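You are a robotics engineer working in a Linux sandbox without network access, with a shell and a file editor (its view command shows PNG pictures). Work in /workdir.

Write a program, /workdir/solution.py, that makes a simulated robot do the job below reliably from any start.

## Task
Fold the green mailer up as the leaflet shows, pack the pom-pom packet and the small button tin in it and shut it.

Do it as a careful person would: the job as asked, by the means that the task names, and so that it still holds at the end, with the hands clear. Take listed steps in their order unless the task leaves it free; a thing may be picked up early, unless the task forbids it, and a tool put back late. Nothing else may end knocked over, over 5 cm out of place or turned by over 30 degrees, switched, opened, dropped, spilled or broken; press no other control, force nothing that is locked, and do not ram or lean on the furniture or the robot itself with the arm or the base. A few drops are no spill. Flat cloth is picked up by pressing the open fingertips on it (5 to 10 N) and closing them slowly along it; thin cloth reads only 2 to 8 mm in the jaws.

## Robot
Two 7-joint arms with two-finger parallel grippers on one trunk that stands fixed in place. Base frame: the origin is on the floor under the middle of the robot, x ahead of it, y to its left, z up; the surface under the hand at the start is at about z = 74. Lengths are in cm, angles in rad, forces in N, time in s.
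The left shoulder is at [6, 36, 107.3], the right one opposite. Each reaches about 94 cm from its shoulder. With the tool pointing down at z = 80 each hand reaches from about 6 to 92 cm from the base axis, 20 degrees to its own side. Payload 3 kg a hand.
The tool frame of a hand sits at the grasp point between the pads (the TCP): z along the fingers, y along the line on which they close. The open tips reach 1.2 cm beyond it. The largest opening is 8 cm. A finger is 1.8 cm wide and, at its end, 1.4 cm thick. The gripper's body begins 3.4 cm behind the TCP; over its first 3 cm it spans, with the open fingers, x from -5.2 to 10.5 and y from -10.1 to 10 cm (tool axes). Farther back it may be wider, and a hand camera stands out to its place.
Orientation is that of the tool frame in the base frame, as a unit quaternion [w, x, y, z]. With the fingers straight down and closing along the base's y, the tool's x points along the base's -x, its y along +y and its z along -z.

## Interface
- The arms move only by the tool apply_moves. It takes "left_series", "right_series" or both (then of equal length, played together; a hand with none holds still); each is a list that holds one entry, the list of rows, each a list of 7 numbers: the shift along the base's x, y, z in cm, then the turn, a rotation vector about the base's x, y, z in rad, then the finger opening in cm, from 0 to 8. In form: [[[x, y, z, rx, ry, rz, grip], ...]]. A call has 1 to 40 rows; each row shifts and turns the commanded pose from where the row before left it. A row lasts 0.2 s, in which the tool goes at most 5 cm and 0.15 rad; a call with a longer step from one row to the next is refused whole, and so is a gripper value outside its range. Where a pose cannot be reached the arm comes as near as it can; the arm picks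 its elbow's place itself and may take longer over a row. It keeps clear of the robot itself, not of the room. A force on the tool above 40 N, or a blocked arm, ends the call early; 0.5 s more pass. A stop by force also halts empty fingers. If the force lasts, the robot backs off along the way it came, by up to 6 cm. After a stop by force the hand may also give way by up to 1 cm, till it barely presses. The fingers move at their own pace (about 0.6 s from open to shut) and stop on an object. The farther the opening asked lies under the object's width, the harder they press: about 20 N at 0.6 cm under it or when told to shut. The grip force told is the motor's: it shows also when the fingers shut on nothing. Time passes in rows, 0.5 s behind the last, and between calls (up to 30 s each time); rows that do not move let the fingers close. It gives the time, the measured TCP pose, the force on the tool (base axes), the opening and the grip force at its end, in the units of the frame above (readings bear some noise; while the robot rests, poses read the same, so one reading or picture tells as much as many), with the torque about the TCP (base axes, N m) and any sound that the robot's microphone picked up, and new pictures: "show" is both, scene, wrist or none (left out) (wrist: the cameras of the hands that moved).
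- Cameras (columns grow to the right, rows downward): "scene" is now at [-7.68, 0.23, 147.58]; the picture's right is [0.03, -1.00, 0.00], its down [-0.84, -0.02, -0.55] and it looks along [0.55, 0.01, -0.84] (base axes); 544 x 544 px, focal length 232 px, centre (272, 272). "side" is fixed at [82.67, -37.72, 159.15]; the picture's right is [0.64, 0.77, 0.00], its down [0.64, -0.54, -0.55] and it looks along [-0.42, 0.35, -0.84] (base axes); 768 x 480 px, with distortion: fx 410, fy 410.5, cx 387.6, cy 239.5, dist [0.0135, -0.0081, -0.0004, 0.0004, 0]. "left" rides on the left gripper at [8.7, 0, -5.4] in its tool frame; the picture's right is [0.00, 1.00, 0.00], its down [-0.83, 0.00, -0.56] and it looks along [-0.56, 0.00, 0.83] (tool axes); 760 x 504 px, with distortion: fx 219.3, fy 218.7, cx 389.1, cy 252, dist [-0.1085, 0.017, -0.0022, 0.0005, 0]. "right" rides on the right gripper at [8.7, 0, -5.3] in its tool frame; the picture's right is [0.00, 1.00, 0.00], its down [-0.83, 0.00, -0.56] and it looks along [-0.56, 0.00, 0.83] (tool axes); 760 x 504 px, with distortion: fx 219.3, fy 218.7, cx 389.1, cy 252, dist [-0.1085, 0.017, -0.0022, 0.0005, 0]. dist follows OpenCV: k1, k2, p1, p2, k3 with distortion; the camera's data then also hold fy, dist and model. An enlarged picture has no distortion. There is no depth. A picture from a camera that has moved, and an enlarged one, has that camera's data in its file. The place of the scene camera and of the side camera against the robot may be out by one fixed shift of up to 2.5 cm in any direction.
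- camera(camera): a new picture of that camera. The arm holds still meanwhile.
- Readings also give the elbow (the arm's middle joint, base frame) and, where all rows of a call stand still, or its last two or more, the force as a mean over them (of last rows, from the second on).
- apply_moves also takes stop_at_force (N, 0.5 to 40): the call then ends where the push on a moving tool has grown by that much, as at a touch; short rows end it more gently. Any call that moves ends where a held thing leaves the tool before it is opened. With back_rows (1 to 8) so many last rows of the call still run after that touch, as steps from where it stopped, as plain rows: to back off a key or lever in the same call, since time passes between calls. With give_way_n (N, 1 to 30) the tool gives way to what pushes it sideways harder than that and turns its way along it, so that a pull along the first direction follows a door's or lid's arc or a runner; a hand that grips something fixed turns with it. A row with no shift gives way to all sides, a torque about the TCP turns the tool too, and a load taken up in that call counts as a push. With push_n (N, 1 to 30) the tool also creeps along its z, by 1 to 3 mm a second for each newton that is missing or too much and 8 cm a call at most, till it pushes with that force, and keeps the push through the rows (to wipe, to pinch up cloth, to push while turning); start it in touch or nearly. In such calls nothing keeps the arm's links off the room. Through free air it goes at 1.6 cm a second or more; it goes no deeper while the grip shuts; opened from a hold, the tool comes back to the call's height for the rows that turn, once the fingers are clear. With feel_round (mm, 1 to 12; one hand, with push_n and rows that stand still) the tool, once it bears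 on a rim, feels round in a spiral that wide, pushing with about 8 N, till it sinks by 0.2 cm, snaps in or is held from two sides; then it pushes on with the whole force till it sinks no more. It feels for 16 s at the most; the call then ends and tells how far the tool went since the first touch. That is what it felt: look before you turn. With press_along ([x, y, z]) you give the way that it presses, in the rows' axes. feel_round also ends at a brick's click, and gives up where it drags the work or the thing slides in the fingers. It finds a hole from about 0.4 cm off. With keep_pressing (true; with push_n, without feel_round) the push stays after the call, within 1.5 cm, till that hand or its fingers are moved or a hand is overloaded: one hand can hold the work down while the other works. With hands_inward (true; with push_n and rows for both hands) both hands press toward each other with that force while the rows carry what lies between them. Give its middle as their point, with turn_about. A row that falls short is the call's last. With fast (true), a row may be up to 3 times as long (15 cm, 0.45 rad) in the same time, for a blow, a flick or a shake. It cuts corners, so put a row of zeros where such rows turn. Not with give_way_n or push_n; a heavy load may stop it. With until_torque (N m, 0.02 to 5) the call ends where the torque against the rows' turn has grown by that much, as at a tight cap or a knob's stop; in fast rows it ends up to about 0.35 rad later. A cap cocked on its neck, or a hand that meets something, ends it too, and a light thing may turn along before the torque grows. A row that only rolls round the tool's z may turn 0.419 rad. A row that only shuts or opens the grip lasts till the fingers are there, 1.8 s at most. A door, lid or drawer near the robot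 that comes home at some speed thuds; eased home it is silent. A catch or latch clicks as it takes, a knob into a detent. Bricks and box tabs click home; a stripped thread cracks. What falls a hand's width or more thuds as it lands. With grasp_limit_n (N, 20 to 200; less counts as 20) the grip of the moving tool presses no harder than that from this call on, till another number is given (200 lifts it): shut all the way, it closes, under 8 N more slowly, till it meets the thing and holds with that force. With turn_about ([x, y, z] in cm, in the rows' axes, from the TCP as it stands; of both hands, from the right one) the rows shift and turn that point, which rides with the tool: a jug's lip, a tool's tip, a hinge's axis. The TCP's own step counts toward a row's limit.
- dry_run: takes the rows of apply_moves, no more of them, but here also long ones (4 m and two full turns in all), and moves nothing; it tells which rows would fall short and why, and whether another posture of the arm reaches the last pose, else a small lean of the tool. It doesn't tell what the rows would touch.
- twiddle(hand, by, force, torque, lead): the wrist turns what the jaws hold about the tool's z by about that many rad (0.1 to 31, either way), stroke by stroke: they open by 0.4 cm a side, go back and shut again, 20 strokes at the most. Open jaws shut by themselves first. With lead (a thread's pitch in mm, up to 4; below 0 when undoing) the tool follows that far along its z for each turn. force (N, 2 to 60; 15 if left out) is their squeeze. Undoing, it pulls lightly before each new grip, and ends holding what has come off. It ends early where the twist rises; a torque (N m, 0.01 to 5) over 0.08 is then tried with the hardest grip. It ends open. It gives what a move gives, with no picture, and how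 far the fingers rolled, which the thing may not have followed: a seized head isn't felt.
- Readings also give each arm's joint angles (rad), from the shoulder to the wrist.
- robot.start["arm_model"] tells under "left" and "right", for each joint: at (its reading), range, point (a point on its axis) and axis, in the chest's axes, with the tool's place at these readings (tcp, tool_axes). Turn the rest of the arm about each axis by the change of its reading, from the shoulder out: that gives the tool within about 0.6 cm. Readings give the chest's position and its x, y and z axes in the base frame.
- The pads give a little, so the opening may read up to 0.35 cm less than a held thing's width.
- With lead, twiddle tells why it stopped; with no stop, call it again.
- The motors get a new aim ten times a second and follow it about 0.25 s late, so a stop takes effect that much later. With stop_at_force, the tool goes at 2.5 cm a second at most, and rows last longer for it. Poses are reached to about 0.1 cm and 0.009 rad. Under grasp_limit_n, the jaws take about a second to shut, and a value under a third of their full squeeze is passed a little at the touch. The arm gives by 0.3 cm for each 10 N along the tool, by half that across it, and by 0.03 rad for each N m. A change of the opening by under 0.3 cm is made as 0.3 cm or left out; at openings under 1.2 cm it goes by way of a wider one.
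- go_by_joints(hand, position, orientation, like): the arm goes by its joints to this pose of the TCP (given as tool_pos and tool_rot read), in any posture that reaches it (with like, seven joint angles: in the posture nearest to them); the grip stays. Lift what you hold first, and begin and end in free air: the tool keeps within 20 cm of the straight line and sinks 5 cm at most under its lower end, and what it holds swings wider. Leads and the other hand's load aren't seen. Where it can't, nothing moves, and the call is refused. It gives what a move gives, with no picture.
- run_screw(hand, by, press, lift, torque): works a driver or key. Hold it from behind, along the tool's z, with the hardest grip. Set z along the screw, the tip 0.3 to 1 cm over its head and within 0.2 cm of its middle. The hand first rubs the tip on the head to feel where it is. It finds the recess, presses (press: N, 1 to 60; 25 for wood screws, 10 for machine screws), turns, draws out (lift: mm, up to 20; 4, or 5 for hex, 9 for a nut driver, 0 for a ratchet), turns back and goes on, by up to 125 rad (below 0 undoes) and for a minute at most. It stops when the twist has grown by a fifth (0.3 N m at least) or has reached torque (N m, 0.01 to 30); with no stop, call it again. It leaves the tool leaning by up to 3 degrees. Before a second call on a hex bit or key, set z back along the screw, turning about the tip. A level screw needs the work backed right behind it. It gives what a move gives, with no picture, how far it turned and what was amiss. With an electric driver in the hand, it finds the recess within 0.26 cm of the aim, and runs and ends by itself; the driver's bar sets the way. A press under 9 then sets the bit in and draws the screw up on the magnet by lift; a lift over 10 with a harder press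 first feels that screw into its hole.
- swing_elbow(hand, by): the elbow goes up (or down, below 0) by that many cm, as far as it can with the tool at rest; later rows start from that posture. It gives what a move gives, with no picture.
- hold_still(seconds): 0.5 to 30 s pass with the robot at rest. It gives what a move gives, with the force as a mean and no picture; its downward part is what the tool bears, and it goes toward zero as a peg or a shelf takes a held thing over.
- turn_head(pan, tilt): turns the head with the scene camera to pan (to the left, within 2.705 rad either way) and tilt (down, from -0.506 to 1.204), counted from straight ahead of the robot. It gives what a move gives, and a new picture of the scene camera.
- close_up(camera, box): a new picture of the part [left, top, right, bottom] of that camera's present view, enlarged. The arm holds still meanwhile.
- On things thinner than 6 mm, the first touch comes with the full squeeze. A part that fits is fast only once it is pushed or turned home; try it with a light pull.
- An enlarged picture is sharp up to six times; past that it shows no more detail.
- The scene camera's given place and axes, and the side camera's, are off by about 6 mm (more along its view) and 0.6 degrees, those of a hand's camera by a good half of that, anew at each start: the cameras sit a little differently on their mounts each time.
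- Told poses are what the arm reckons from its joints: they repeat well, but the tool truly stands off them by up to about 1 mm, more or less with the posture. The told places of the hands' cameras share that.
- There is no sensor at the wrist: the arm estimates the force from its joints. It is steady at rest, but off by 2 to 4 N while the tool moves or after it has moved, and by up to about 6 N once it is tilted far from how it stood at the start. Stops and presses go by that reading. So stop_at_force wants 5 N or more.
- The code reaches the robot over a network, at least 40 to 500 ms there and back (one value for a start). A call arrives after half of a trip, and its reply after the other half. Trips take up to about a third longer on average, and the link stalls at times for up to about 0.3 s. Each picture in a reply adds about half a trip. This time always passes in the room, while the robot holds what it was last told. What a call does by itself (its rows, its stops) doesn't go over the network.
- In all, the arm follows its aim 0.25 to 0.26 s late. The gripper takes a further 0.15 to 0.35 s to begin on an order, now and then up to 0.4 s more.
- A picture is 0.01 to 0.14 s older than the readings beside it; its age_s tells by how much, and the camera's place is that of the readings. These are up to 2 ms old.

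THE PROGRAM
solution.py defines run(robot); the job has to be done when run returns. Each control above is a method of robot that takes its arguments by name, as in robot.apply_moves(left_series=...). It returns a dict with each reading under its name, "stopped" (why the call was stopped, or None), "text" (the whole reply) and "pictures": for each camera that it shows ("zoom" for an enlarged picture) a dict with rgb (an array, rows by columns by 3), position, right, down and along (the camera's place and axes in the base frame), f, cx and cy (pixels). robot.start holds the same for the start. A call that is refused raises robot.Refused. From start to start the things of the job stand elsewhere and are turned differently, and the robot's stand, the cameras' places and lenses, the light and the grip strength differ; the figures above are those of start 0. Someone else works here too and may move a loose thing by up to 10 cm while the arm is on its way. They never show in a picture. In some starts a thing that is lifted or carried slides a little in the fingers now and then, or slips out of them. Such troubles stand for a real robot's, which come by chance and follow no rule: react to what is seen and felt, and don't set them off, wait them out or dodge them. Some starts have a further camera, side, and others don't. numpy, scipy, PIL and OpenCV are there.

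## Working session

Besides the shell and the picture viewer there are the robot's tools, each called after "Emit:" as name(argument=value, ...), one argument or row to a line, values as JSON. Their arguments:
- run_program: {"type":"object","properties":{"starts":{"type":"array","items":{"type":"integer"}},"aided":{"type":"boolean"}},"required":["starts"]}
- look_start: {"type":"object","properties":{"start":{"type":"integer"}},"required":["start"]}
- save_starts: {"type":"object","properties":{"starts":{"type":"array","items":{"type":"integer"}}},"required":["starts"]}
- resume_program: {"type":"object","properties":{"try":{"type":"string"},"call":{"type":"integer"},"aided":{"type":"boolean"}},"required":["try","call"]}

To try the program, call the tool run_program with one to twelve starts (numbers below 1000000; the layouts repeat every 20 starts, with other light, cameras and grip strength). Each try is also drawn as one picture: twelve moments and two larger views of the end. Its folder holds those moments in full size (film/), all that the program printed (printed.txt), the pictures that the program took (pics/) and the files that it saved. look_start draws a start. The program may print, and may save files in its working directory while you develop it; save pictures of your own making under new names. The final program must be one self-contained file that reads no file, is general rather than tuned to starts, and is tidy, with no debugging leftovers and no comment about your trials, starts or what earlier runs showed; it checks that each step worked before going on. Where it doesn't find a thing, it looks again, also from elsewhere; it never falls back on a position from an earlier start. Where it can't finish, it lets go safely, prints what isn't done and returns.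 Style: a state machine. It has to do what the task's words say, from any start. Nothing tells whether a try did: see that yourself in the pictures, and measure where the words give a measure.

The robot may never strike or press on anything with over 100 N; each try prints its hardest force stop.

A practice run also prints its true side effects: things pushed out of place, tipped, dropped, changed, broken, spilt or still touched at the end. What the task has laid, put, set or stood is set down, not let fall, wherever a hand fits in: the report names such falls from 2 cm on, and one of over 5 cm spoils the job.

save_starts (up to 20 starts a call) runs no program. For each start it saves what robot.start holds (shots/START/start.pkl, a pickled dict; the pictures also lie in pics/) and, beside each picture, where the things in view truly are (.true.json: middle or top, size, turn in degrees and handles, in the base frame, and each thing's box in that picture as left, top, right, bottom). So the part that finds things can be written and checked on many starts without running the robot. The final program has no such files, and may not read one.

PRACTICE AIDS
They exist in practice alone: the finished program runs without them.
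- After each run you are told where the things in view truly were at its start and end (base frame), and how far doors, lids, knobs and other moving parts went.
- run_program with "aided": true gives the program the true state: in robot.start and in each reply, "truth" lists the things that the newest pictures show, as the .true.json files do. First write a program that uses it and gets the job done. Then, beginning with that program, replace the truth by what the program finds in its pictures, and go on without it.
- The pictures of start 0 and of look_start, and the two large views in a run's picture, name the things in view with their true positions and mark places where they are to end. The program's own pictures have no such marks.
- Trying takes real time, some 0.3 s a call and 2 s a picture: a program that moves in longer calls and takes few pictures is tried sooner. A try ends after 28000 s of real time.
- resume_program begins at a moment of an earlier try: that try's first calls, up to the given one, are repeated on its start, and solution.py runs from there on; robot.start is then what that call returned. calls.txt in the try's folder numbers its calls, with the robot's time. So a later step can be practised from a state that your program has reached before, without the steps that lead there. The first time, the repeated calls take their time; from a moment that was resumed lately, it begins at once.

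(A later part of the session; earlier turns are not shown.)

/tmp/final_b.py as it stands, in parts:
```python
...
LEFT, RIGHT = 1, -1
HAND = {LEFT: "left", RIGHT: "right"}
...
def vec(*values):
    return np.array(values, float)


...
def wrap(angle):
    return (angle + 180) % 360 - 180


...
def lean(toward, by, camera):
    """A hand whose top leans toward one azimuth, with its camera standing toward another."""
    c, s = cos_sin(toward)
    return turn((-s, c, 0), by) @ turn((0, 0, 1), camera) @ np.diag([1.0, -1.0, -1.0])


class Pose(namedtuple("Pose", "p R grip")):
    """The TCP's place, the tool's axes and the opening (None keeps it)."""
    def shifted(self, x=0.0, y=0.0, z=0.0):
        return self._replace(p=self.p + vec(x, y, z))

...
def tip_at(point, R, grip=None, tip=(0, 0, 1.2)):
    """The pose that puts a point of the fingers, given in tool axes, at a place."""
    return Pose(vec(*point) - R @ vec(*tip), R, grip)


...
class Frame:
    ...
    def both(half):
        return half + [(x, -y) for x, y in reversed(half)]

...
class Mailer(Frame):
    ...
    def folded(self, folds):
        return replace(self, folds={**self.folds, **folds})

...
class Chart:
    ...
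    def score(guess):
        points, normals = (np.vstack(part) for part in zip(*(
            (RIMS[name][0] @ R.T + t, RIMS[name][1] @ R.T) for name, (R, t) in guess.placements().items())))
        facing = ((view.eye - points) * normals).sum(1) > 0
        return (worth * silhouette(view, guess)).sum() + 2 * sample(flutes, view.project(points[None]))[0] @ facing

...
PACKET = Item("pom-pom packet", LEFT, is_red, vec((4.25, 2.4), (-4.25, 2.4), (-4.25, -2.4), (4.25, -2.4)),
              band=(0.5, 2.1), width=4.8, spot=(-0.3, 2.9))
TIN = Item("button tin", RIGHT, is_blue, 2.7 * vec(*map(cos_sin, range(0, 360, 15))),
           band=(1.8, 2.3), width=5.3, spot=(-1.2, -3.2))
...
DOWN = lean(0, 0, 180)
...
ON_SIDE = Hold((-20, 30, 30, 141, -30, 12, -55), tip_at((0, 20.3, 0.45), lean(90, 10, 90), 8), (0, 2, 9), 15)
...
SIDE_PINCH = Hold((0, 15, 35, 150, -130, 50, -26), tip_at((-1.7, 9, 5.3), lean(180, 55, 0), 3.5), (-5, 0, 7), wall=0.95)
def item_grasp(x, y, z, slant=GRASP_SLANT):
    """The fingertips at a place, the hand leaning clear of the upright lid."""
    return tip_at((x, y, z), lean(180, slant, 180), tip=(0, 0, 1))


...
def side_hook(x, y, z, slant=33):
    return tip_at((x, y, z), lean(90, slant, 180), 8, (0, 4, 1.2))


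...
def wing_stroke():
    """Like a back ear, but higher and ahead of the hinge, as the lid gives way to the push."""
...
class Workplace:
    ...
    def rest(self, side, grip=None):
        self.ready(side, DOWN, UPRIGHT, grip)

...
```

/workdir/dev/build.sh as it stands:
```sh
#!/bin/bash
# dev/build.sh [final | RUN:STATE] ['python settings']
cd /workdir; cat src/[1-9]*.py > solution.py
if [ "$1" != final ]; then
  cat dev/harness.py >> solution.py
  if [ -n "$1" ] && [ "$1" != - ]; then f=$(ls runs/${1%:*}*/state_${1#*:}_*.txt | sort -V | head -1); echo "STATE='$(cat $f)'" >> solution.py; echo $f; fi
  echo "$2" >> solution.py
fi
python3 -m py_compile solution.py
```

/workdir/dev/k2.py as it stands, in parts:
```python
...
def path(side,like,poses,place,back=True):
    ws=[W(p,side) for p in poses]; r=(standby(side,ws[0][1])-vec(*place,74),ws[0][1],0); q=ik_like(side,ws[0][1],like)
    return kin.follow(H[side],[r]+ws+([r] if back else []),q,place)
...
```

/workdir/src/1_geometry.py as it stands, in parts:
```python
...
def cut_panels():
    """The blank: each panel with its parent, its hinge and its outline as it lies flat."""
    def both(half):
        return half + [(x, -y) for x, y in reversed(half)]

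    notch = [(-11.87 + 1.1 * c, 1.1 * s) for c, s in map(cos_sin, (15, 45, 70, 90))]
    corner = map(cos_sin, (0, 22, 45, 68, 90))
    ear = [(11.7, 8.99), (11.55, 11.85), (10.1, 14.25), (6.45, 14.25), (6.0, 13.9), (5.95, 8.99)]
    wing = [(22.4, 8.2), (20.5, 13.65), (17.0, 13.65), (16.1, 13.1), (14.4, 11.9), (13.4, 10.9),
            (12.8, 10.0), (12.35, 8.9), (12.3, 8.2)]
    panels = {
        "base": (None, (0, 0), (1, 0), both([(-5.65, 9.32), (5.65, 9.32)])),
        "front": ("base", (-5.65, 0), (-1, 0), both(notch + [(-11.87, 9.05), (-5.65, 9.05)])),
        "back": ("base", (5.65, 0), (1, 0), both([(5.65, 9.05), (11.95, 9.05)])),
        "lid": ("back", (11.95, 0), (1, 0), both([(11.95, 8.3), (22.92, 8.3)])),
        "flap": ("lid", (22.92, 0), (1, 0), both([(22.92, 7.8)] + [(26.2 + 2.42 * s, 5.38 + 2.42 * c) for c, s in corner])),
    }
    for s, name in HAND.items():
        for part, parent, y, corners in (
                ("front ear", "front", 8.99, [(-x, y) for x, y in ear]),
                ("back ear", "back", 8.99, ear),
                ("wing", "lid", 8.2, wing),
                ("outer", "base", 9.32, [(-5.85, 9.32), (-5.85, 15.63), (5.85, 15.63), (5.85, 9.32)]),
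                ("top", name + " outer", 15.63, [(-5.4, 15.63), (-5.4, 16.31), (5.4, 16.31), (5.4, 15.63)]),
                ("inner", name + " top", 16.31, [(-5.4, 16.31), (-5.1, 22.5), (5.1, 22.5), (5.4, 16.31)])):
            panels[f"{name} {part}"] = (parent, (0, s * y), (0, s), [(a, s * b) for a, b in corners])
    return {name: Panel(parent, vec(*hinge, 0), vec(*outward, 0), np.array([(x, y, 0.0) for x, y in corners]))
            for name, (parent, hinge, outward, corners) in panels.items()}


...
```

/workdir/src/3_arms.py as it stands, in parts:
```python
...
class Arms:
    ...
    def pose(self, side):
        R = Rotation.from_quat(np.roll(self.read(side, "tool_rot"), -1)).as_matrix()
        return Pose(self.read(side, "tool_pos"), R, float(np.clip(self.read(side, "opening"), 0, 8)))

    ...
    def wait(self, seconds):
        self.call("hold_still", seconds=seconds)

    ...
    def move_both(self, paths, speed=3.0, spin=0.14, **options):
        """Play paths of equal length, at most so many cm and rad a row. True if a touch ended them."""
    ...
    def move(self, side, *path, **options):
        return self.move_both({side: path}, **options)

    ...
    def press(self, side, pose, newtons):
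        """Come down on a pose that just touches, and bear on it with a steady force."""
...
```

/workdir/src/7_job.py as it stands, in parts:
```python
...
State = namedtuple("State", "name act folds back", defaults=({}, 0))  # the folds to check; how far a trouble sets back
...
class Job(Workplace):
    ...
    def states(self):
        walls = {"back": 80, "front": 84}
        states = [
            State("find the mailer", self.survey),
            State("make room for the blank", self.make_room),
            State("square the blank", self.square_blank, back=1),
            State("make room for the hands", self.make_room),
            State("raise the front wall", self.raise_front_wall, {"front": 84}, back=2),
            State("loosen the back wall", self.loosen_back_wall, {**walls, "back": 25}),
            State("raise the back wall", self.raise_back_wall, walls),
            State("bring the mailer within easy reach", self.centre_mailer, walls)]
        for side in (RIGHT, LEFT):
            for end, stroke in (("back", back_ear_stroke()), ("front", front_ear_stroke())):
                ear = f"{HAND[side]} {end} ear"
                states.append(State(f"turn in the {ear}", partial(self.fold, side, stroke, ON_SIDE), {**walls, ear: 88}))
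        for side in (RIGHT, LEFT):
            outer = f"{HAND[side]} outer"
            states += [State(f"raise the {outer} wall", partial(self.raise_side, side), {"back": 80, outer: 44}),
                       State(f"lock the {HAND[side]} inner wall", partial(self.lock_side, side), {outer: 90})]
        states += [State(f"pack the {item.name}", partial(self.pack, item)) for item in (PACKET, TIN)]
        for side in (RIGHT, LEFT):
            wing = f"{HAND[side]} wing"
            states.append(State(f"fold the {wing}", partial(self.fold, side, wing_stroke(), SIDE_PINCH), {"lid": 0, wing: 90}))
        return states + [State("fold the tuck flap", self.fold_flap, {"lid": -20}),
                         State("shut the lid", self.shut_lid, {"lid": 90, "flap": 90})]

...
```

```bash
cd /workdir; ls runs | tail -30; ls runs/092_start110
```

```text
084_start101
084_start102
084_start103
084_start104
084_start105
084_start106
084_start107
084_start108
084_start109
085_start100
086_start61
087_start100
088_start61
089_start61
090_start61
091_start61
092_start103
092_start110
092_start111
092_start112
092_start113
092_start114
092_start115
092_start116
092_start117
092_start118
092_start119
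092_start123
093_start110
094_start61
calls.txt
film
film.png
pics
printed.txt
solution.py
```

```bash
cd /workdir; cat dev/sub.py; tail -30 solution.py | cut -c1-220; cat runs/094_start61/log.txt | cut -c1-200 | tail -30
```

```text
def sub(f,a,b,n=1):
    f='/workdir/src/'+[x for x in __import__('os').listdir('/workdir/src') if x.startswith(str(f))][0]
    s=open(f).read(); assert s.count(a)>=1,(f,a); open(f,'w').write(s.replace(a,b) if n==0 else s.replace(a,b,n))
    import zlib
    if STATE:
        i, n, d, aim, _MODEL = _pk.loads(zlib.decompress(_b64.b64decode(STATE))); robot.start['arm_model'] = _MODEL
        _init(self, _Proxy(robot, n)); vars(self).update(_dec(d)); self.arms.aim = _dec(aim); _FIRST[0] = i + SHIFT; AFTER(self)
    else:
        _MODEL = robot.start['arm_model']; _init(self, _Proxy(robot, 0))
Job.__init__ = _init2
_run = run
def run(robot):
    try: _run(robot)
    except SystemExit: pass
    except Exception: print(_tb.format_exc()[-900:])
    finally:
        if _SNAPS: _pk.dump(_SNAPS, open('snaps.pkl', 'wb'))
STATE='eJzt1H2QlPV9AHDujuNNCU6KxvGFQBInKOUUrmpiwWflrM/NHSDcoMaGDNwde+zFY/e825UXodKaE0nXEuVJMlqjsVA1RImdGEMSyh6YaEEl1DpiYtKIidEGApipxokv9NndWyQIjH/2j89nGO55nt/3+3v/7srBX91TM6hkfPMpM5ZXrYjG52uzrW1dyShflYjytXNKz8XPVcuiMNGys
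LOOKS=False
def AFTER(job):
    def ang(): 
        job.look(); T=job.robot.fresh; return {k:(T["green mailer "+n]["now"],T["green mailer "+n]["centre"][2]) for n,k in _SH.items() if "green mailer "+n in T and k in ("Lt","Rt","Li","Ri","Lo","Ro")}
    job.let_go_all(); print(ang(), _cmp(job))
    for side,y,N,dwell in ((LEFT,8.75,15,0),(LEFT,8.75,15,5),(RIGHT,9.0,15,0),(RIGHT,8.6,22,0),(LEFT,8.6,22,12)):
        job.rest(side,0)
        at=lambda z: tip_at((-1,y,z),lean(180,10,180),0)
        job.move(side,at(14).shifted(-2),at(8.5))
        job.arms.press(side,job.mailer.pose(side,at(6.7)),N)
        if dwell: job.arms.wait(dwell)
        print(side,y,N,dwell,job.arms.force(side),job.mailer.local(job.arms.pose(side).p),"clicks",job.arms.clicks)
        job.move(side,at(8),at(14).shifted(-2)); job.rest(side); print(ang()); job.arms.wait(20); print(ang(),_cmp(job))
    raise SystemExit

{'Lo': (89.6, 77.3), 'Ro': (89.6, 77.3), 'Lt': (79.8, 80.5), 'Rt': (80.7, 80.5), 'Li': (99.4, 77.5), 'Ri': (98.6, 77.5)} (52.9,-0.1,1.8) err(0.1,-0.1,-0.2)
1 8.75 15 0 [ 0.1 -0.9 14.3] [-1.18  8.72  7.97] clicks 0
{'Lo': (89.6, 77.3), 'Ro': (89.6, 77.3), 'Lt': (84.7, 80.5), 'Rt': (80.7, 80.5), 'Li': (94.6, 77.4), 'Ri': (98.6, 77.5)}
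{'Lo': (89.6, 77.3), 'Ro': (89.6, 77.3), 'Lt': (84.7, 80.5), 'Rt': (80.7, 80.5), 'Li': (94.6, 77.4), 'Ri': (98.6, 77.5)} (52.9,-0.1,1.9) err(0.1,-0.1,-0.1)
1 8.75 15 5 [-0.2 -0.6 15.3] [-1.19  8.66  7.95] clicks 0
{'Lo': (89.6, 77.3), 'Ro': (89.6, 77.3), 'Lt': (87.7, 80.5), 'Rt': (80.7, 80.5), 'Li': (92.4, 77.4), 'Ri': (98.5, 77.5)}
{'Lo': (89.6, 77.3), 'Ro': (89.6, 77.3), 'Lt': (87.7, 80.5), 'Rt': (80.7, 80.5), 'Li': (92.4, 77.4), 'Ri': (98.5, 77.5)} (52.9,-0.1,1.9) err(0.1,-0.1,-0.1)
-1 9.0 15 0 [ 1.5 -0.9 14.1] [-1.13 -8.86  8.03] clicks 0
{'Lo': (89.6, 77.3), 'Ro': (89.6, 77.3), 'Lt': (86.9, 80.5), 'Rt': (83.0, 80.5), 'Li': (92.4, 77.4), 'Ri': (96.3, 77.4)}
{'Lo': (89.6, 77.3), 'Ro': (89.6, 77.3), 'Lt': (86.9, 80.5), 'Rt': (83.0, 80.5), 'Li': (92.4, 77.4), 'Ri': (96.3, 77.4)} (52.9,-0.2,1.9) err(0.1,-0.1,-0.1)
-1 8.6 22 0 [ 0.1  0.  22.8] [-1.18 -8.42  7.91] clicks 0
{'Lo': (89.6, 77.3), 'Ro': (89.6, 77.3), 'Lt': (86.9, 80.5), 'Rt': (93.1, 80.4), 'Li': (92.4, 77.4), 'Ri': (86.2, 77.3)}
{'Lo': (89.6, 77.3), 'Ro': (89.6, 77.3), 'Lt': (86.9, 80.5), 'Rt': (93.1, 80.4), 'Li': (92.4, 77.4), 'Ri': (86.2, 77.3)} (52.9,-0.2,1.8) err(0.2,-0.0,-0.2)
1 8.6 22 12 [-0.8 -1.2 19.9] [-1.19  8.39  7.8 ] clicks 0
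{'Lo': (89.6, 77.3), 'Ro': (89.6, 77.3), 'Lt': (88.0, 80.5), 'Rt': (93.1, 80.4), 'Li': (92.1, 77.4), 'Ri': (86.2, 77.3)}
{'Lo': (89.6, 77.3), 'Ro': (89.6, 77.3), 'Lt': (88.0, 80.5), 'Rt': (93.1, 80.4), 'Li': (92.1, 77.4), 'Ri': (86.2, 77.3)} (52.8,-0.2,1.8) err(0.2,-0.1,-0.2)
```

```bash
cd /workdir; python3 - <<'E'
import sys; sys.path.insert(0,'/workdir/dev'); from sub import sub
sub(7,'''        states += [State(f"pack the {item.name}", partial(self.pack, item)) for item in (PACKET, TIN)]
''','''        for side in (RIGHT, LEFT):
            outer = f"{HAND[side]} outer"
            states.append(State(f"level the {HAND[side]} wall's top", partial(self.level_side, side), {outer: 90}))
        states += [State(f"pack the {item.name}", partial(self.pack, item)) for item in (PACKET, TIN)]
''')
sub(7,'''    def fold_flap(self):
''','''    def level_side(self, side):
        """Press the inner edge of a side wall's top, which sinks the tabs all the way into their slots."""
        high, low, edge = (tip_at((x, 8.7, z), lean(180, 10, 180), 0) for x, z in ((-3, 14), (-1, 8.5), (-1, 6.7)))
        self.rest(side, 0)
        self.move(side, high, low)
        self.arms.press(side, self.mailer.pose(side, edge), 20)
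        self.arms.wait(4)
        self.move(side, low, speed=0.5)
        self.move(side, high)
        self.rest(side)

    def fold_flap(self):
''')
E
awk 'length>120 {print FILENAME":"FNR": "length": "$0}' src/*.py
```

```text
src/1_geometry.py:124: 124:         "flap": ("lid", (22.92, 0), (1, 0), both([(22.92, 7.8)] + [(26.2 + 2.42 * s, 5.38 + 2.42 * c) for c, s in corner])),
src/2_vision.py:145: 124:         best = max(range(-42, 100, 3), key=lambda angle: score(mailer.folded({name: angle})) - 0.02 * abs(angle - expected))
src/3_arms.py:18: 121:         self.clicks += sum(line.count("click") for line in self.reading["text"].splitlines() if line.startswith("heard"))
src/6_cell.py:142: 123:         way = [replace(start, x=a, y=b, yaw=yaw) for a, b, yaw in np.linspace((start.x, start.y, start.yaw), (x, y, 0), 9)]
src/7_job.py:32: 121:                 states.append(State(f"turn in the {ear}", partial(self.fold, side, stroke, ON_SIDE), {**walls, ear: 88}))
src/7_job.py:43: 127:             states.append(State(f"fold the {wing}", partial(self.fold, side, wing_stroke(), SIDE_PINCH), {"lid": 0, wing: 90}))
src/7_job.py:69: 121:         self.arms.move_both({side: [Pose(vec(48, (32 + 2 * anew) * side, self.table.z + 30), DOWN, 8)] for side in HAND})
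src/7_job.py:136: 122:             place = replace(place, yaw=aimed_at.yaw + (wrap(2 * (place.yaw - aimed_at.yaw)) / 2 if item is PACKET else 0))
src/7_job.py:163: 124:                     self.arms.move(side, now.shifted(z=grasp.p[2] + 10 - now.p[2]), grasp.shifted(z=10), grasp.shifted(z=1))
src/7_job.py:210: 122:         self.arms.move(side, *(self.mailer.pose(LEFT, item_grasp(*point)) for point in ((-1, 28 * side, 11), (0, y, 10))))
src/7_job.py:301: 127:         self.arms.move_both({side: [put(side_hook(-4.2, 24, 1.15))], -side: [grasp.shifted(z=3 if side == RIGHT else 2.2)]}, 1)
```

```bash
cd /workdir; python3 - <<'E'
import sys; sys.path.insert(0,'/workdir/dev'); from sub import sub
sub(1,'''    corner = map(cos_sin, (0, 22, 45, 68, 90))
''','''    corner = [(26.2 + 2.42 * s, 5.38 + 2.42 * c) for c, s in map(cos_sin, (0, 22, 45, 68, 90))]
''')
sub(1,'''both([(22.92, 7.8)] + [(26.2 + 2.42 * s, 5.38 + 2.42 * c) for c, s in corner])),''','''both([(22.92, 7.8)] + corner)),''')
sub(2,'''        best = max(range(-42, 100, 3), key=lambda angle: score(mailer.folded({name: angle})) - 0.02 * abs(angle - expected))
        mailer = mailer.folded({name: best})
''','''        options = (mailer.folded({name: angle}) for angle in range(-42, 100, 3))
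        mailer = max(options, key=lambda guess: score(guess) - 0.02 * abs(guess.folds[name] - expected))
''')
sub(3,'''        self.clicks += sum(line.count("click") for line in self.reading["text"].splitlines() if line.startswith("heard"))
''','''        heard = [line for line in self.reading["text"].splitlines() if line.startswith("heard")]
        self.clicks += sum(line.count("click") for line in heard)
''')
sub(6,'''        way = [replace(start, x=a, y=b, yaw=yaw) for a, b, yaw in np.linspace((start.x, start.y, start.yaw), (x, y, 0), 9)]
''','''        stations = np.linspace((start.x, start.y, start.yaw), (x, y, 0), 9)
        way = [replace(start, x=a, y=b, yaw=yaw) for a, b, yaw in stations]
''')
sub(7,'''                ear = f"{HAND[side]} {end} ear"
                states.append(State(f"turn in the {ear}", partial(self.fold, side, stroke, ON_SIDE), {**walls, ear: 88}))
''','''                ear, act = f"{HAND[side]} {end} ear", partial(self.fold, side, stroke, ON_SIDE)
                states.append(State(f"turn in the {ear}", act, {**walls, ear: 88}))
''')
sub(7,'''            wing = f"{HAND[side]} wing"
            states.append(State(f"fold the {wing}", partial(self.fold, side, wing_stroke(), SIDE_PINCH), {"lid": 0, wing: 90}))
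''','''            wing, act = f"{HAND[side]} wing", partial(self.fold, side, wing_stroke(), SIDE_PINCH)
            states.append(State(f"fold the {wing}", act, {"lid": 0, wing: 90}))
''')
sub(7,'''        self.arms.move_both({side: [Pose(vec(48, (32 + 2 * anew) * side, self.table.z + 30), DOWN, 8)] for side in HAND})
''','''        apart = {side: [Pose(vec(48, (32 + 2 * anew) * side, self.table.z + 30), DOWN, 8)] for side in HAND}
        self.arms.move_both(apart)
''')
sub(7,'''            place = replace(place, yaw=aimed_at.yaw + (wrap(2 * (place.yaw - aimed_at.yaw)) / 2 if item is PACKET else 0))
''','''            turned = wrap(2 * (place.yaw - aimed_at.yaw)) / 2 if item is PACKET else 0
            place = replace(place, yaw=aimed_at.yaw + turned)
''')
sub(7,'''                    self.arms.move(side, now.shifted(z=grasp.p[2] + 10 - now.p[2]), grasp.shifted(z=10), grasp.shifted(z=1))
''','''                    above = grasp.shifted(z=10)
                    self.arms.move(side, now.shifted(z=above.p[2] - now.p[2]), above, grasp.shifted(z=1))
''')
sub(7,'''        self.arms.move(side, *(self.mailer.pose(LEFT, item_grasp(*point)) for point in ((-1, 28 * side, 11), (0, y, 10))))
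''','''        beside, over = (self.mailer.pose(LEFT, item_grasp(*point)) for point in ((-1, 28 * side, 11), (0, y, 10)))
        self.arms.move(side, beside, over)
''')
sub(7,'''        self.arms.move_both({side: [put(side_hook(-4.2, 24, 1.15))], -side: [grasp.shifted(z=3 if side == RIGHT else 2.2)]}, 1)
''','''        lifted = grasp.shifted(z=3 if side == RIGHT else 2.2)
        self.arms.move_both({side: [put(side_hook(-4.2, 24, 1.15))], -side: [lifted]}, 1)
''')
E
awk 'length>120 {print FILENAME":"FNR": "length": "$0}' src/*.py; dev/build.sh - ; cat dev/logs.sh
```

```text
#!/bin/bash
n=${1:-$(ls /workdir/runs | tail -1 | cut -c1-3)}; for d in /workdir/runs/${n}_*; do echo "== $(basename $d)"; sed -E 's/out of reach, approached as far as the arm can/OOR/; s/ \(the readings are from after the stop\)//; s/; the commanded pose.*//; s/np.float64//g; s/([0-9]\.[0-9][0-9])[0-9]+/\1/g' $d/log.txt | cut -c1-220; done
```

Emit:
run_program(
  starts=[110,107,101,115],
  aided=true,
)

```text
start 110: the program ran to its end; ended at 1091 s after 557 calls; force stops 0; side effects: none; picture: runs/095_start110/film.png
truly, at the start (base frame, cm): green mailer middle [47.2, 4.4, 74.1], turned 148.0 degrees; pom-pom packet middle [38.6, 41.7, 74.9], turned -117.0 degrees; green mailer inside top [47.0, 4.1, 74.3], turned 148.0 degrees; small button tin middle [56.1, -21.8, 74.9], turned 111.0 degrees; green mailer left lid wing middle [46.8, -16.0, 74.1], turned to 0.0 degrees (shut 90.0, open 0.0); green mailer left back ear middle [52.3, -9.1, 74.1], turned to 0.0 degrees (shut 90.0, open 0.0); green mailer front wall middle [51.8, 11.8, 74.1], turned to 0.0 degrees (shut 90.0, open 0.0); green mailer left inner wall middle [63.6, -5.9, 74.1], turned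 to 0.0 degrees (shut 90.0, open 0.0); green mailer right front ear middle [42.1, 17.8, 74.1], turned to -0.0 degrees (shut 90.0, open 0.0); green mailer left wall top middle [60.7, -4.1, 74.1], turned to 0.0 degrees (shut 90.0, open 0.0); green mailer left outer wall middle [57.8, -2.3, 74.1], turned to -0.0 degrees (shut 90.0, open 0.0); green mailer lid middle [37.9, -10.4, 74.1], turned to -0.0 degrees (shut 90.0, open 0.0); green mailer left front ear middle [61.5, 5.6, 74.1], turned to -0.0 degrees (shut 90.0, open 0.0); end board middle [50.5, 55.3, 79.1], turned -90.0 degrees; green mailer back wall middle [42.5, -3.1, 74.1], turned to -0.0 degrees (shut 90.0, open 0.0); green mailer tuck flap middle [33.5, -17.4, 74.1], turned to -0.0 degrees (shut 90.0, open 0.0)
truly, at the end (base frame, cm): green mailer middle [52.6, 0.6, 74.1], turned -89.0 degrees; pom-pom packet middle [52.8, 3.5, 75.2], turned 180.0 degrees; green mailer inside top [53.0, 0.6, 74.3], turned -89.0 degrees; small button tin middle [52.4, -2.5, 75.2], turned 113.0 degrees; green mailer left wall top middle [52.4, 9.6, 80.4], turned to 92.1 degrees (shut 90.0, open 0.0); green mailer right wall top middle [52.8, -8.4, 80.4], turned to 90.9 degrees (shut 90.0, open 0.0); green mailer left outer wall middle [52.4, 9.9, 77.3], turned to 89.6 degrees (shut 90.0, open 0.0); green mailer left front ear middle [49.2, 9.5, 77.2], turned to 89.5 degrees (shut 90.0, open 0.0); green mailer left lid wing middle [52.6, 8.6, 77.9], turned to 94.3 degrees (shut 90.0, open 0.0); green mailer left inner wall middle [52.4, 9.2, 77.3], turned to 87.2 degrees (shut 90.0, open 0.0); green mailer right front ear middle [49.6, -8.5, 77.2], turned to 89.5 degrees (shut 90.0, open 0.0); green mailer right outer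 wall middle [52.8, -8.8, 77.3], turned to 89.6 degrees (shut 90.0, open 0.0); green mailer left back ear middle [55.5, 9.7, 77.1], turned to 89.5 degrees (shut 90.0, open 0.0); green mailer right inner wall middle [52.8, -8.1, 77.3], turned to 88.4 degrees (shut 90.0, open 0.0); green mailer right lid wing middle [52.9, -7.5, 77.9], turned to 92.8 degrees (shut 90.0, open 0.0); green mailer right back ear middle [55.9, -8.4, 77.1], turned to 89.5 degrees (shut 90.0, open 0.0)
truly, parts that move: green mailer left lid wing turns from 90 (shut) to 0 (open) degrees: 0 at the start, -2.6 to 161.5 on the way, 94.3 at the end; green mailer left back ear turns from 90 (shut) to 0 (open) degrees: 0 at the start, -45.6 to 157.4 on the way, 89.5 at the end; green mailer front wall turns from 90 (shut) to 0 (open) degrees: 0 at the start, 0 to 149.6 on the way, 89.3 at the end; green mailer left inner wall turns from 90 (shut) to 0 (open) degrees: 0 at the start, 0 to 100.1 on the way, 87.2 at the end; green mailer right front ear turns from 90 (shut) to 0 (open) degrees: -0 at the start, -39 to 138.2 on the way, 89.5 at the end; green mailer left wall top turns from 90 (shut) to 0 (open) degrees: 0 at the start, -0.2 to 99.5 on the way, 92.1 at the end; green mailer left outer wall turns from 90 (shut) to 0 (open) degrees: -0 at the start, -0.6 to 90.4 on the way, 89.6 at the end; green mailer lid turns from 90 (shut) to 0 (open) degrees: -0 at the start, -40.2 to 91.5 on the way, 91.5 at the end

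start 107: the program ran to its end; ended at 1289 s after 655 calls; force stops 1, the hardest at 40 N; side effects: none; picture: runs/095_start107/film.png
truly, at the start (base frame, cm): green mailer middle [49.4, 13.0, 74.1], turned -161.0 degrees; pom-pom packet middle [46.5, 32.6, 74.9], turned 130.0 degrees; green mailer inside top [49.6, 12.6, 74.3], turned -161.0 degrees; small button tin middle [39.8, -18.2, 74.9], turned -161.0 degrees; green mailer right lid wing middle [45.3, -7.0, 74.1], turned to 0.0 degrees (shut 90.0, open 0.0); green mailer lid middle [55.2, -3.5, 74.1], turned to -0.0 degrees (shut 90.0, open 0.0); green mailer right back ear middle [41.4, 1.0, 74.1], turned to 0.0 degrees (shut 90.0, open 0.0); green mailer back wall middle [52.3, 4.7, 74.1], turned to -0.0 degrees (shut 90.0, open 0.0); green mailer tuck flap middle [57.9, -11.3, 74.1], turned to -0.0 degrees (shut 90.0, open 0.0); end board middle [50.5, 65.3, 79.1], turned -90.0 degrees; green mailer right outer wall middle [37.6, 8.9, 74.1], turned to -0.0 degrees (shut 90.0, open 0.0); green mailer left lid wing middle [65.1, 0.0, 74.1], turned to 0.0 degrees (shut 90.0, open 0.0); green mailer right wall top middle [34.3, 7.7, 74.1], turned to -0.0 degrees (shut 90.0, open 0.0); green mailer left front ear middle [57.4, 25.0, 74.1], turned to -0.0 degrees (shut 90.0, open 0.0); green mailer left back ear middle [63.1, 8.6, 74.1], turned to 0.0 degrees (shut 90.0, open 0.0); green mailer right inner wall middle [31.1, 6.6, 74.1], turned to 0.0 degrees (shut 90.0, open 0.0)
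truly, at the end (base frame, cm): green mailer middle [52.5, 0.7, 74.1], turned -88.0 degrees; pom-pom packet middle [52.4, 3.9, 75.2], turned -177.0 degrees; green mailer inside top [52.9, 0.8, 74.3], turned -88.0 degrees; small button tin middle [53.4, -2.2, 75.2], turned -157.0 degrees; green mailer left wall top middle [52.1, 9.7, 80.5], turned to 87.0 degrees (shut 90.0, open 0.0); green mailer right wall top middle [52.8, -8.3, 80.4], turned to 91.8 degrees (shut 90.0, open 0.0); green mailer left outer wall middle [52.1, 10.1, 77.3], turned to 89.6 degrees (shut 90.0, open 0.0); green mailer left front ear middle [48.9, 9.6, 77.2], turned to 89.5 degrees (shut 90.0, open 0.0); green mailer left inner wall middle [52.1, 9.4, 77.4], turned to 92.4 degrees (shut 90.0, open 0.0); green mailer left lid wing middle [52.2, 8.8, 77.9], turned to 92.9 degrees (shut 90.0, open 0.0); green mailer left back ear middle [55.2, 9.9, 77.1], turned to 89.5 degrees (shut 90.0, open 0.0); green mailer right front ear middle [49.7, -8.4, 77.2], turned to 89.5 degrees (shut 90.0, open 0.0); green mailer right outer wall middle [52.9, -8.6, 77.3], turned to 89.6 degrees (shut 90.0, open 0.0); green mailer right lid wing middle [52.9, -7.3, 77.9], turned to 92.5 degrees (shut 90.0, open 0.0); green mailer right inner wall middle [52.8, -7.9, 77.3], turned to 87.5 degrees (shut 90.0, open 0.0); green mailer right back ear middle [55.9, -8.1, 77.1], turned to 89.5 degrees (shut 90.0, open 0.0)
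truly, parts that move: green mailer right lid wing turns from 90 (shut) to 0 (open) degrees: 0 at the start, 0 to 158.7 on the way, 92.5 at the end; green mailer lid turns from 90 (shut) to 0 (open) degrees: -0 at the start, -40.5 to 91.5 on the way, 91.5 at the end; green mailer right back ear turns from 90 (shut) to 0 (open) degrees: 0 at the start, -41.9 to 158.5 on the way, 89.5 at the end; green mailer back wall turns from 90 (shut) to 0 (open) degrees: -0 at the start, -0 to 151.8 on the way, 90.9 at the end; green mailer tuck flap turns from 90 (shut) to 0 (open) degrees: -0 at the start, -0 to 114.5 on the way, 88.1 at the end; green mailer right outer wall turns from 90 (shut) to 0 (open) degrees: -0 at the start, -0.3 to 90.4 on the way, 89.6 at the end; green mailer left lid wing turns from 90 (shut) to 0 (open) degrees: 0 at the start, -2.3 to 159 on the way, 92.9 at the end; green mailer right wall top turns from 90 (shut) to 0 (open) degrees: -0 at the start, -0.2 to 99 on the way, 91.8 at the end

start 101: the program ran to its end; ended at 1134 s after 546 calls; force stops 0; side effects: none; picture: runs/095_start101/film.png
truly, at the start (base frame, cm): green mailer middle [39.3, 3.2, 74.1], turned -61.0 degrees; pom-pom packet middle [45.2, 46.1, 74.9], turned -170.0 degrees; green mailer inside top [39.7, 3.4, 74.3], turned -61.0 degrees; small button tin middle [37.2, -24.9, 74.9], turned 80.0 degrees; green mailer right inner wall middle [48.8, -13.7, 74.1], turned to 0.0 degrees (shut 90.0, open 0.0); green mailer right wall top middle [47.2, -10.7, 74.1], turned to 0.0 degrees (shut 90.0, open 0.0); green mailer left lid wing middle [49.5, 20.9, 74.1], turned to 0.0 degrees (shut 90.0, open 0.0); green mailer right back ear middle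 [52.5, -2.6, 74.1], turned to 0.0 degrees (shut 90.0, open 0.0); green mailer right outer wall middle [45.5, -7.7, 74.1], turned to -0.0 degrees (shut 90.0, open 0.0); green mailer tuck flap middle [61.8, 15.8, 74.1], turned to -0.0 degrees (shut 90.0, open 0.0); green mailer right lid wing middle [59.7, 2.6, 74.1], turned to 0.0 degrees (shut 90.0, open 0.0); green mailer lid middle [54.6, 11.7, 74.1], turned to -0.0 degrees (shut 90.0, open 0.0); green mailer right front ear middle [37.4, -11.0, 74.1], turned to -0.0 degrees (shut 90.0, open 0.0); green mailer left back ear middle [41.3, 17.5, 74.1], turned to 0.0 degrees (shut 90.0, open 0.0); end board middle [45.5, 60.3, 79.1], turned -90.0 degrees; mailer leaflet middle [80.6, 6.8, 87.3], turned -91.0 degrees
truly, at the end (base frame, cm): green mailer middle [52.2, 0.1, 74.1], turned -89.0 degrees; pom-pom packet middle [52.3, 3.1, 75.2], turned -180.0 degrees; green mailer inside top [52.6, 0.1, 74.3], turned -89.0 degrees; small button tin middle [52.3, -2.8, 75.2], turned 80.0 degrees; green mailer left wall top middle [52.1, 9.1, 80.4], turned to 91.3 degrees (shut 90.0, open 0.0); green mailer right wall top middle [52.3, -8.9, 80.4], turned to 91.3 degrees (shut 90.0, open 0.0); green mailer left outer wall middle [52.1, 9.5, 77.3], turned to 89.6 degrees (shut 90.0, open 0.0); green mailer left front ear middle [48.9, 9.1, 77.2], turned to 89.5 degrees (shut 90.0, open 0.0); green mailer right outer wall middle [52.3, -9.2, 77.3], turned to 89.6 degrees (shut 90.0, open 0.0); green mailer left lid wing middle [52.2, 8.3, 77.9], turned to 90.7 degrees (shut 90.0, open 0.0); green mailer left inner wall middle [52.1, 8.8, 77.3], turned to 88.1 degrees (shut 90.0, open 0.0); green mailer right lid wing middle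 [52.4, -8.0, 77.9], turned to 92.9 degrees (shut 90.0, open 0.0); green mailer right inner wall middle [52.3, -8.5, 77.3], turned to 88.1 degrees (shut 90.0, open 0.0); green mailer left back ear middle [55.2, 9.2, 77.1], turned to 89.5 degrees (shut 90.0, open 0.0); green mailer right back ear middle [55.4, -8.8, 77.1], turned to 89.5 degrees (shut 90.0, open 0.0); green mailer lid middle [52.3, 0.1, 80.2], turned to 91.5 degrees (shut 90.0, open 0.0)
truly, parts that move: green mailer right inner wall turns from 90 (shut) to 0 (open) degrees: 0 at the start, 0 to 106.9 on the way, 88.1 at the end; green mailer right wall top turns from 90 (shut) to 0 (open) degrees: 0 at the start, -0.2 to 99.3 on the way, 91.3 at the end; green mailer left lid wing turns from 90 (shut) to 0 (open) degrees: 0 at the start, -2.8 to 155.2 on the way, 90.7 at the end; green mailer right back ear turns from 90 (shut) to 0 (open) degrees: 0 at the start, -45 to 156.6 on the way, 89.5 at the end; green mailer right outer wall turns from 90 (shut) to 0 (open) degrees: -0 at the start, -0.2 to 90.4 on the way, 89.6 at the end; green mailer tuck flap turns from 90 (shut) to 0 (open) degrees: -0 at the start, -0 to 112.3 on the way, 88.1 at the end; green mailer right lid wing turns from 90 (shut) to 0 (open) degrees: 0 at the start, 0 to 159 on the way, 92.9 at the end; green mailer lid turns from 90 (shut) to 0 (open) degrees: -0 at the start, -39.8 to 91.5 on the way, 91.5 at the end

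start 115: the program ran to its end; ended at 1022 s after 538 calls; force stops 0; side effects: none; picture: runs/095_start115/film.png
truly, at the start (base frame, cm): green mailer middle [48.0, -5.0, 74.1], turned -71.0 degrees; pom-pom packet middle [48.7, 37.9, 74.9], turned 66.0 degrees; green mailer inside top [48.4, -4.8, 74.3], turned -71.0 degrees; small button tin middle [53.1, -38.1, 74.9], turned -72.0 degrees; green mailer left lid wing middle [61.1, 10.7, 74.1], turned to 0.0 degrees (shut 90.0, open 0.0); green mailer left back ear middle [52.4, 8.8, 74.1], turned to 0.0 degrees (shut 90.0, open 0.0); green mailer left wall top middle [42.8, 10.1, 74.1], turned to 0.0 degrees (shut 90.0, open 0.0); green mailer left outer wall middle [43.9, 6.9, 74.1], turned to -0.0 degrees (shut 90.0, open 0.0); green mailer right inner wall middle [54.4, -23.3, 74.1], turned to 0.0 degrees (shut 90.0, open 0.0); green mailer left inner wall middle [41.7, 13.4, 74.1], turned to 0.0 degrees (shut 90.0, open 0.0); green mailer lid middle [64.5, 0.8, 74.1], turned to -0.0 degrees (shut 90.0, open 0.0); green mailer back wall middle [56.4, -2.1, 74.1], turned to -0.0 degrees (shut 90.0, open 0.0); green mailer right wall top middle [53.3, -20.1, 74.1], turned to 0.0 degrees (shut 90.0, open 0.0); green mailer tuck flap middle [72.3, 3.5, 74.1], turned to -0.0 degrees (shut 90.0, open 0.0); green mailer right outer wall middle [52.1, -16.8, 74.1], turned to -0.0 degrees (shut 90.0, open 0.0); green mailer right back ear middle [60.0, -13.0, 74.1], turned to 0.0 degrees (shut 90.0, open 0.0)
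truly, at the end (base frame, cm): green mailer middle [52.5, 0.6, 74.1], turned -89.0 degrees; pom-pom packet middle [53.4, 3.6, 75.2], turned 1.0 degrees; green mailer inside top [52.9, 0.6, 74.3], turned -89.0 degrees; small button tin middle [52.6, -2.3, 75.2], turned -69.0 degrees; green mailer left wall top middle [52.4, 9.6, 80.5], turned to 86.8 degrees (shut 90.0, open 0.0); green mailer right wall top middle [52.7, -8.4, 80.4], turned to 90.9 degrees (shut 90.0, open 0.0); green mailer left outer wall middle [52.4, 10.0, 77.3], turned to 89.6 degrees (shut 90.0, open 0.0); green mailer left front ear middle [49.2, 9.6, 77.2], turned to 89.5 degrees (shut 90.0, open 0.0); green mailer left inner wall middle [52.4, 9.3, 77.4], turned to 92.6 degrees (shut 90.0, open 0.0); green mailer left lid wing middle [52.5, 8.7, 77.9], turned to 92.9 degrees (shut 90.0, open 0.0); green mailer right front ear middle [49.5, -8.5, 77.2], turned to 89.5 degrees (shut 90.0, open 0.0); green mailer right outer wall middle [52.7, -8.7, 77.3], turned to 89.6 degrees (shut 90.0, open 0.0); green mailer left back ear middle [55.5, 9.7, 77.1], turned to 89.5 degrees (shut 90.0, open 0.0); green mailer right lid wing middle [52.8, -7.5, 77.9], turned to 92.8 degrees (shut 90.0, open 0.0); green mailer right inner wall middle [52.7, -8.0, 77.3], turned to 88.4 degrees (shut 90.0, open 0.0); green mailer right back ear middle [55.8, -8.3, 77.1], turned to 89.5 degrees (shut 90.0, open 0.0)
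truly, parts that move: green mailer left lid wing turns from 90 (shut) to 0 (open) degrees: 0 at the start, -2.8 to 159.2 on the way, 92.9 at the end; green mailer left back ear turns from 90 (shut) to 0 (open) degrees: 0 at the start, -42 to 155.5 on the way, 89.5 at the end; green mailer left wall top turns from 90 (shut) to 0 (open) degrees: 0 at the start, -0.2 to 99.5 on the way, 86.8 at the end; green mailer left outer wall turns from 90 (shut) to 0 (open) degrees: -0 at the start, -0.9 to 90.4 on the way, 89.6 at the end; green mailer right inner wall turns from 90 (shut) to 0 (open) degrees: 0 at the start, 0 to 111.1 on the way, 88.4 at the end; green mailer left inner wall turns from 90 (shut) to 0 (open) degrees: 0 at the start, 0 to 110.9 on the way, 92.6 at the end; green mailer lid turns from 90 (shut) to 0 (open) degrees: -0 at the start, -40.1 to 91.5 on the way, 91.5 at the end; green mailer back wall turns from 90 (shut) to 0 (open) degrees: -0 at the start, -0 to 151.8 on the way, 90.9 at the end
```

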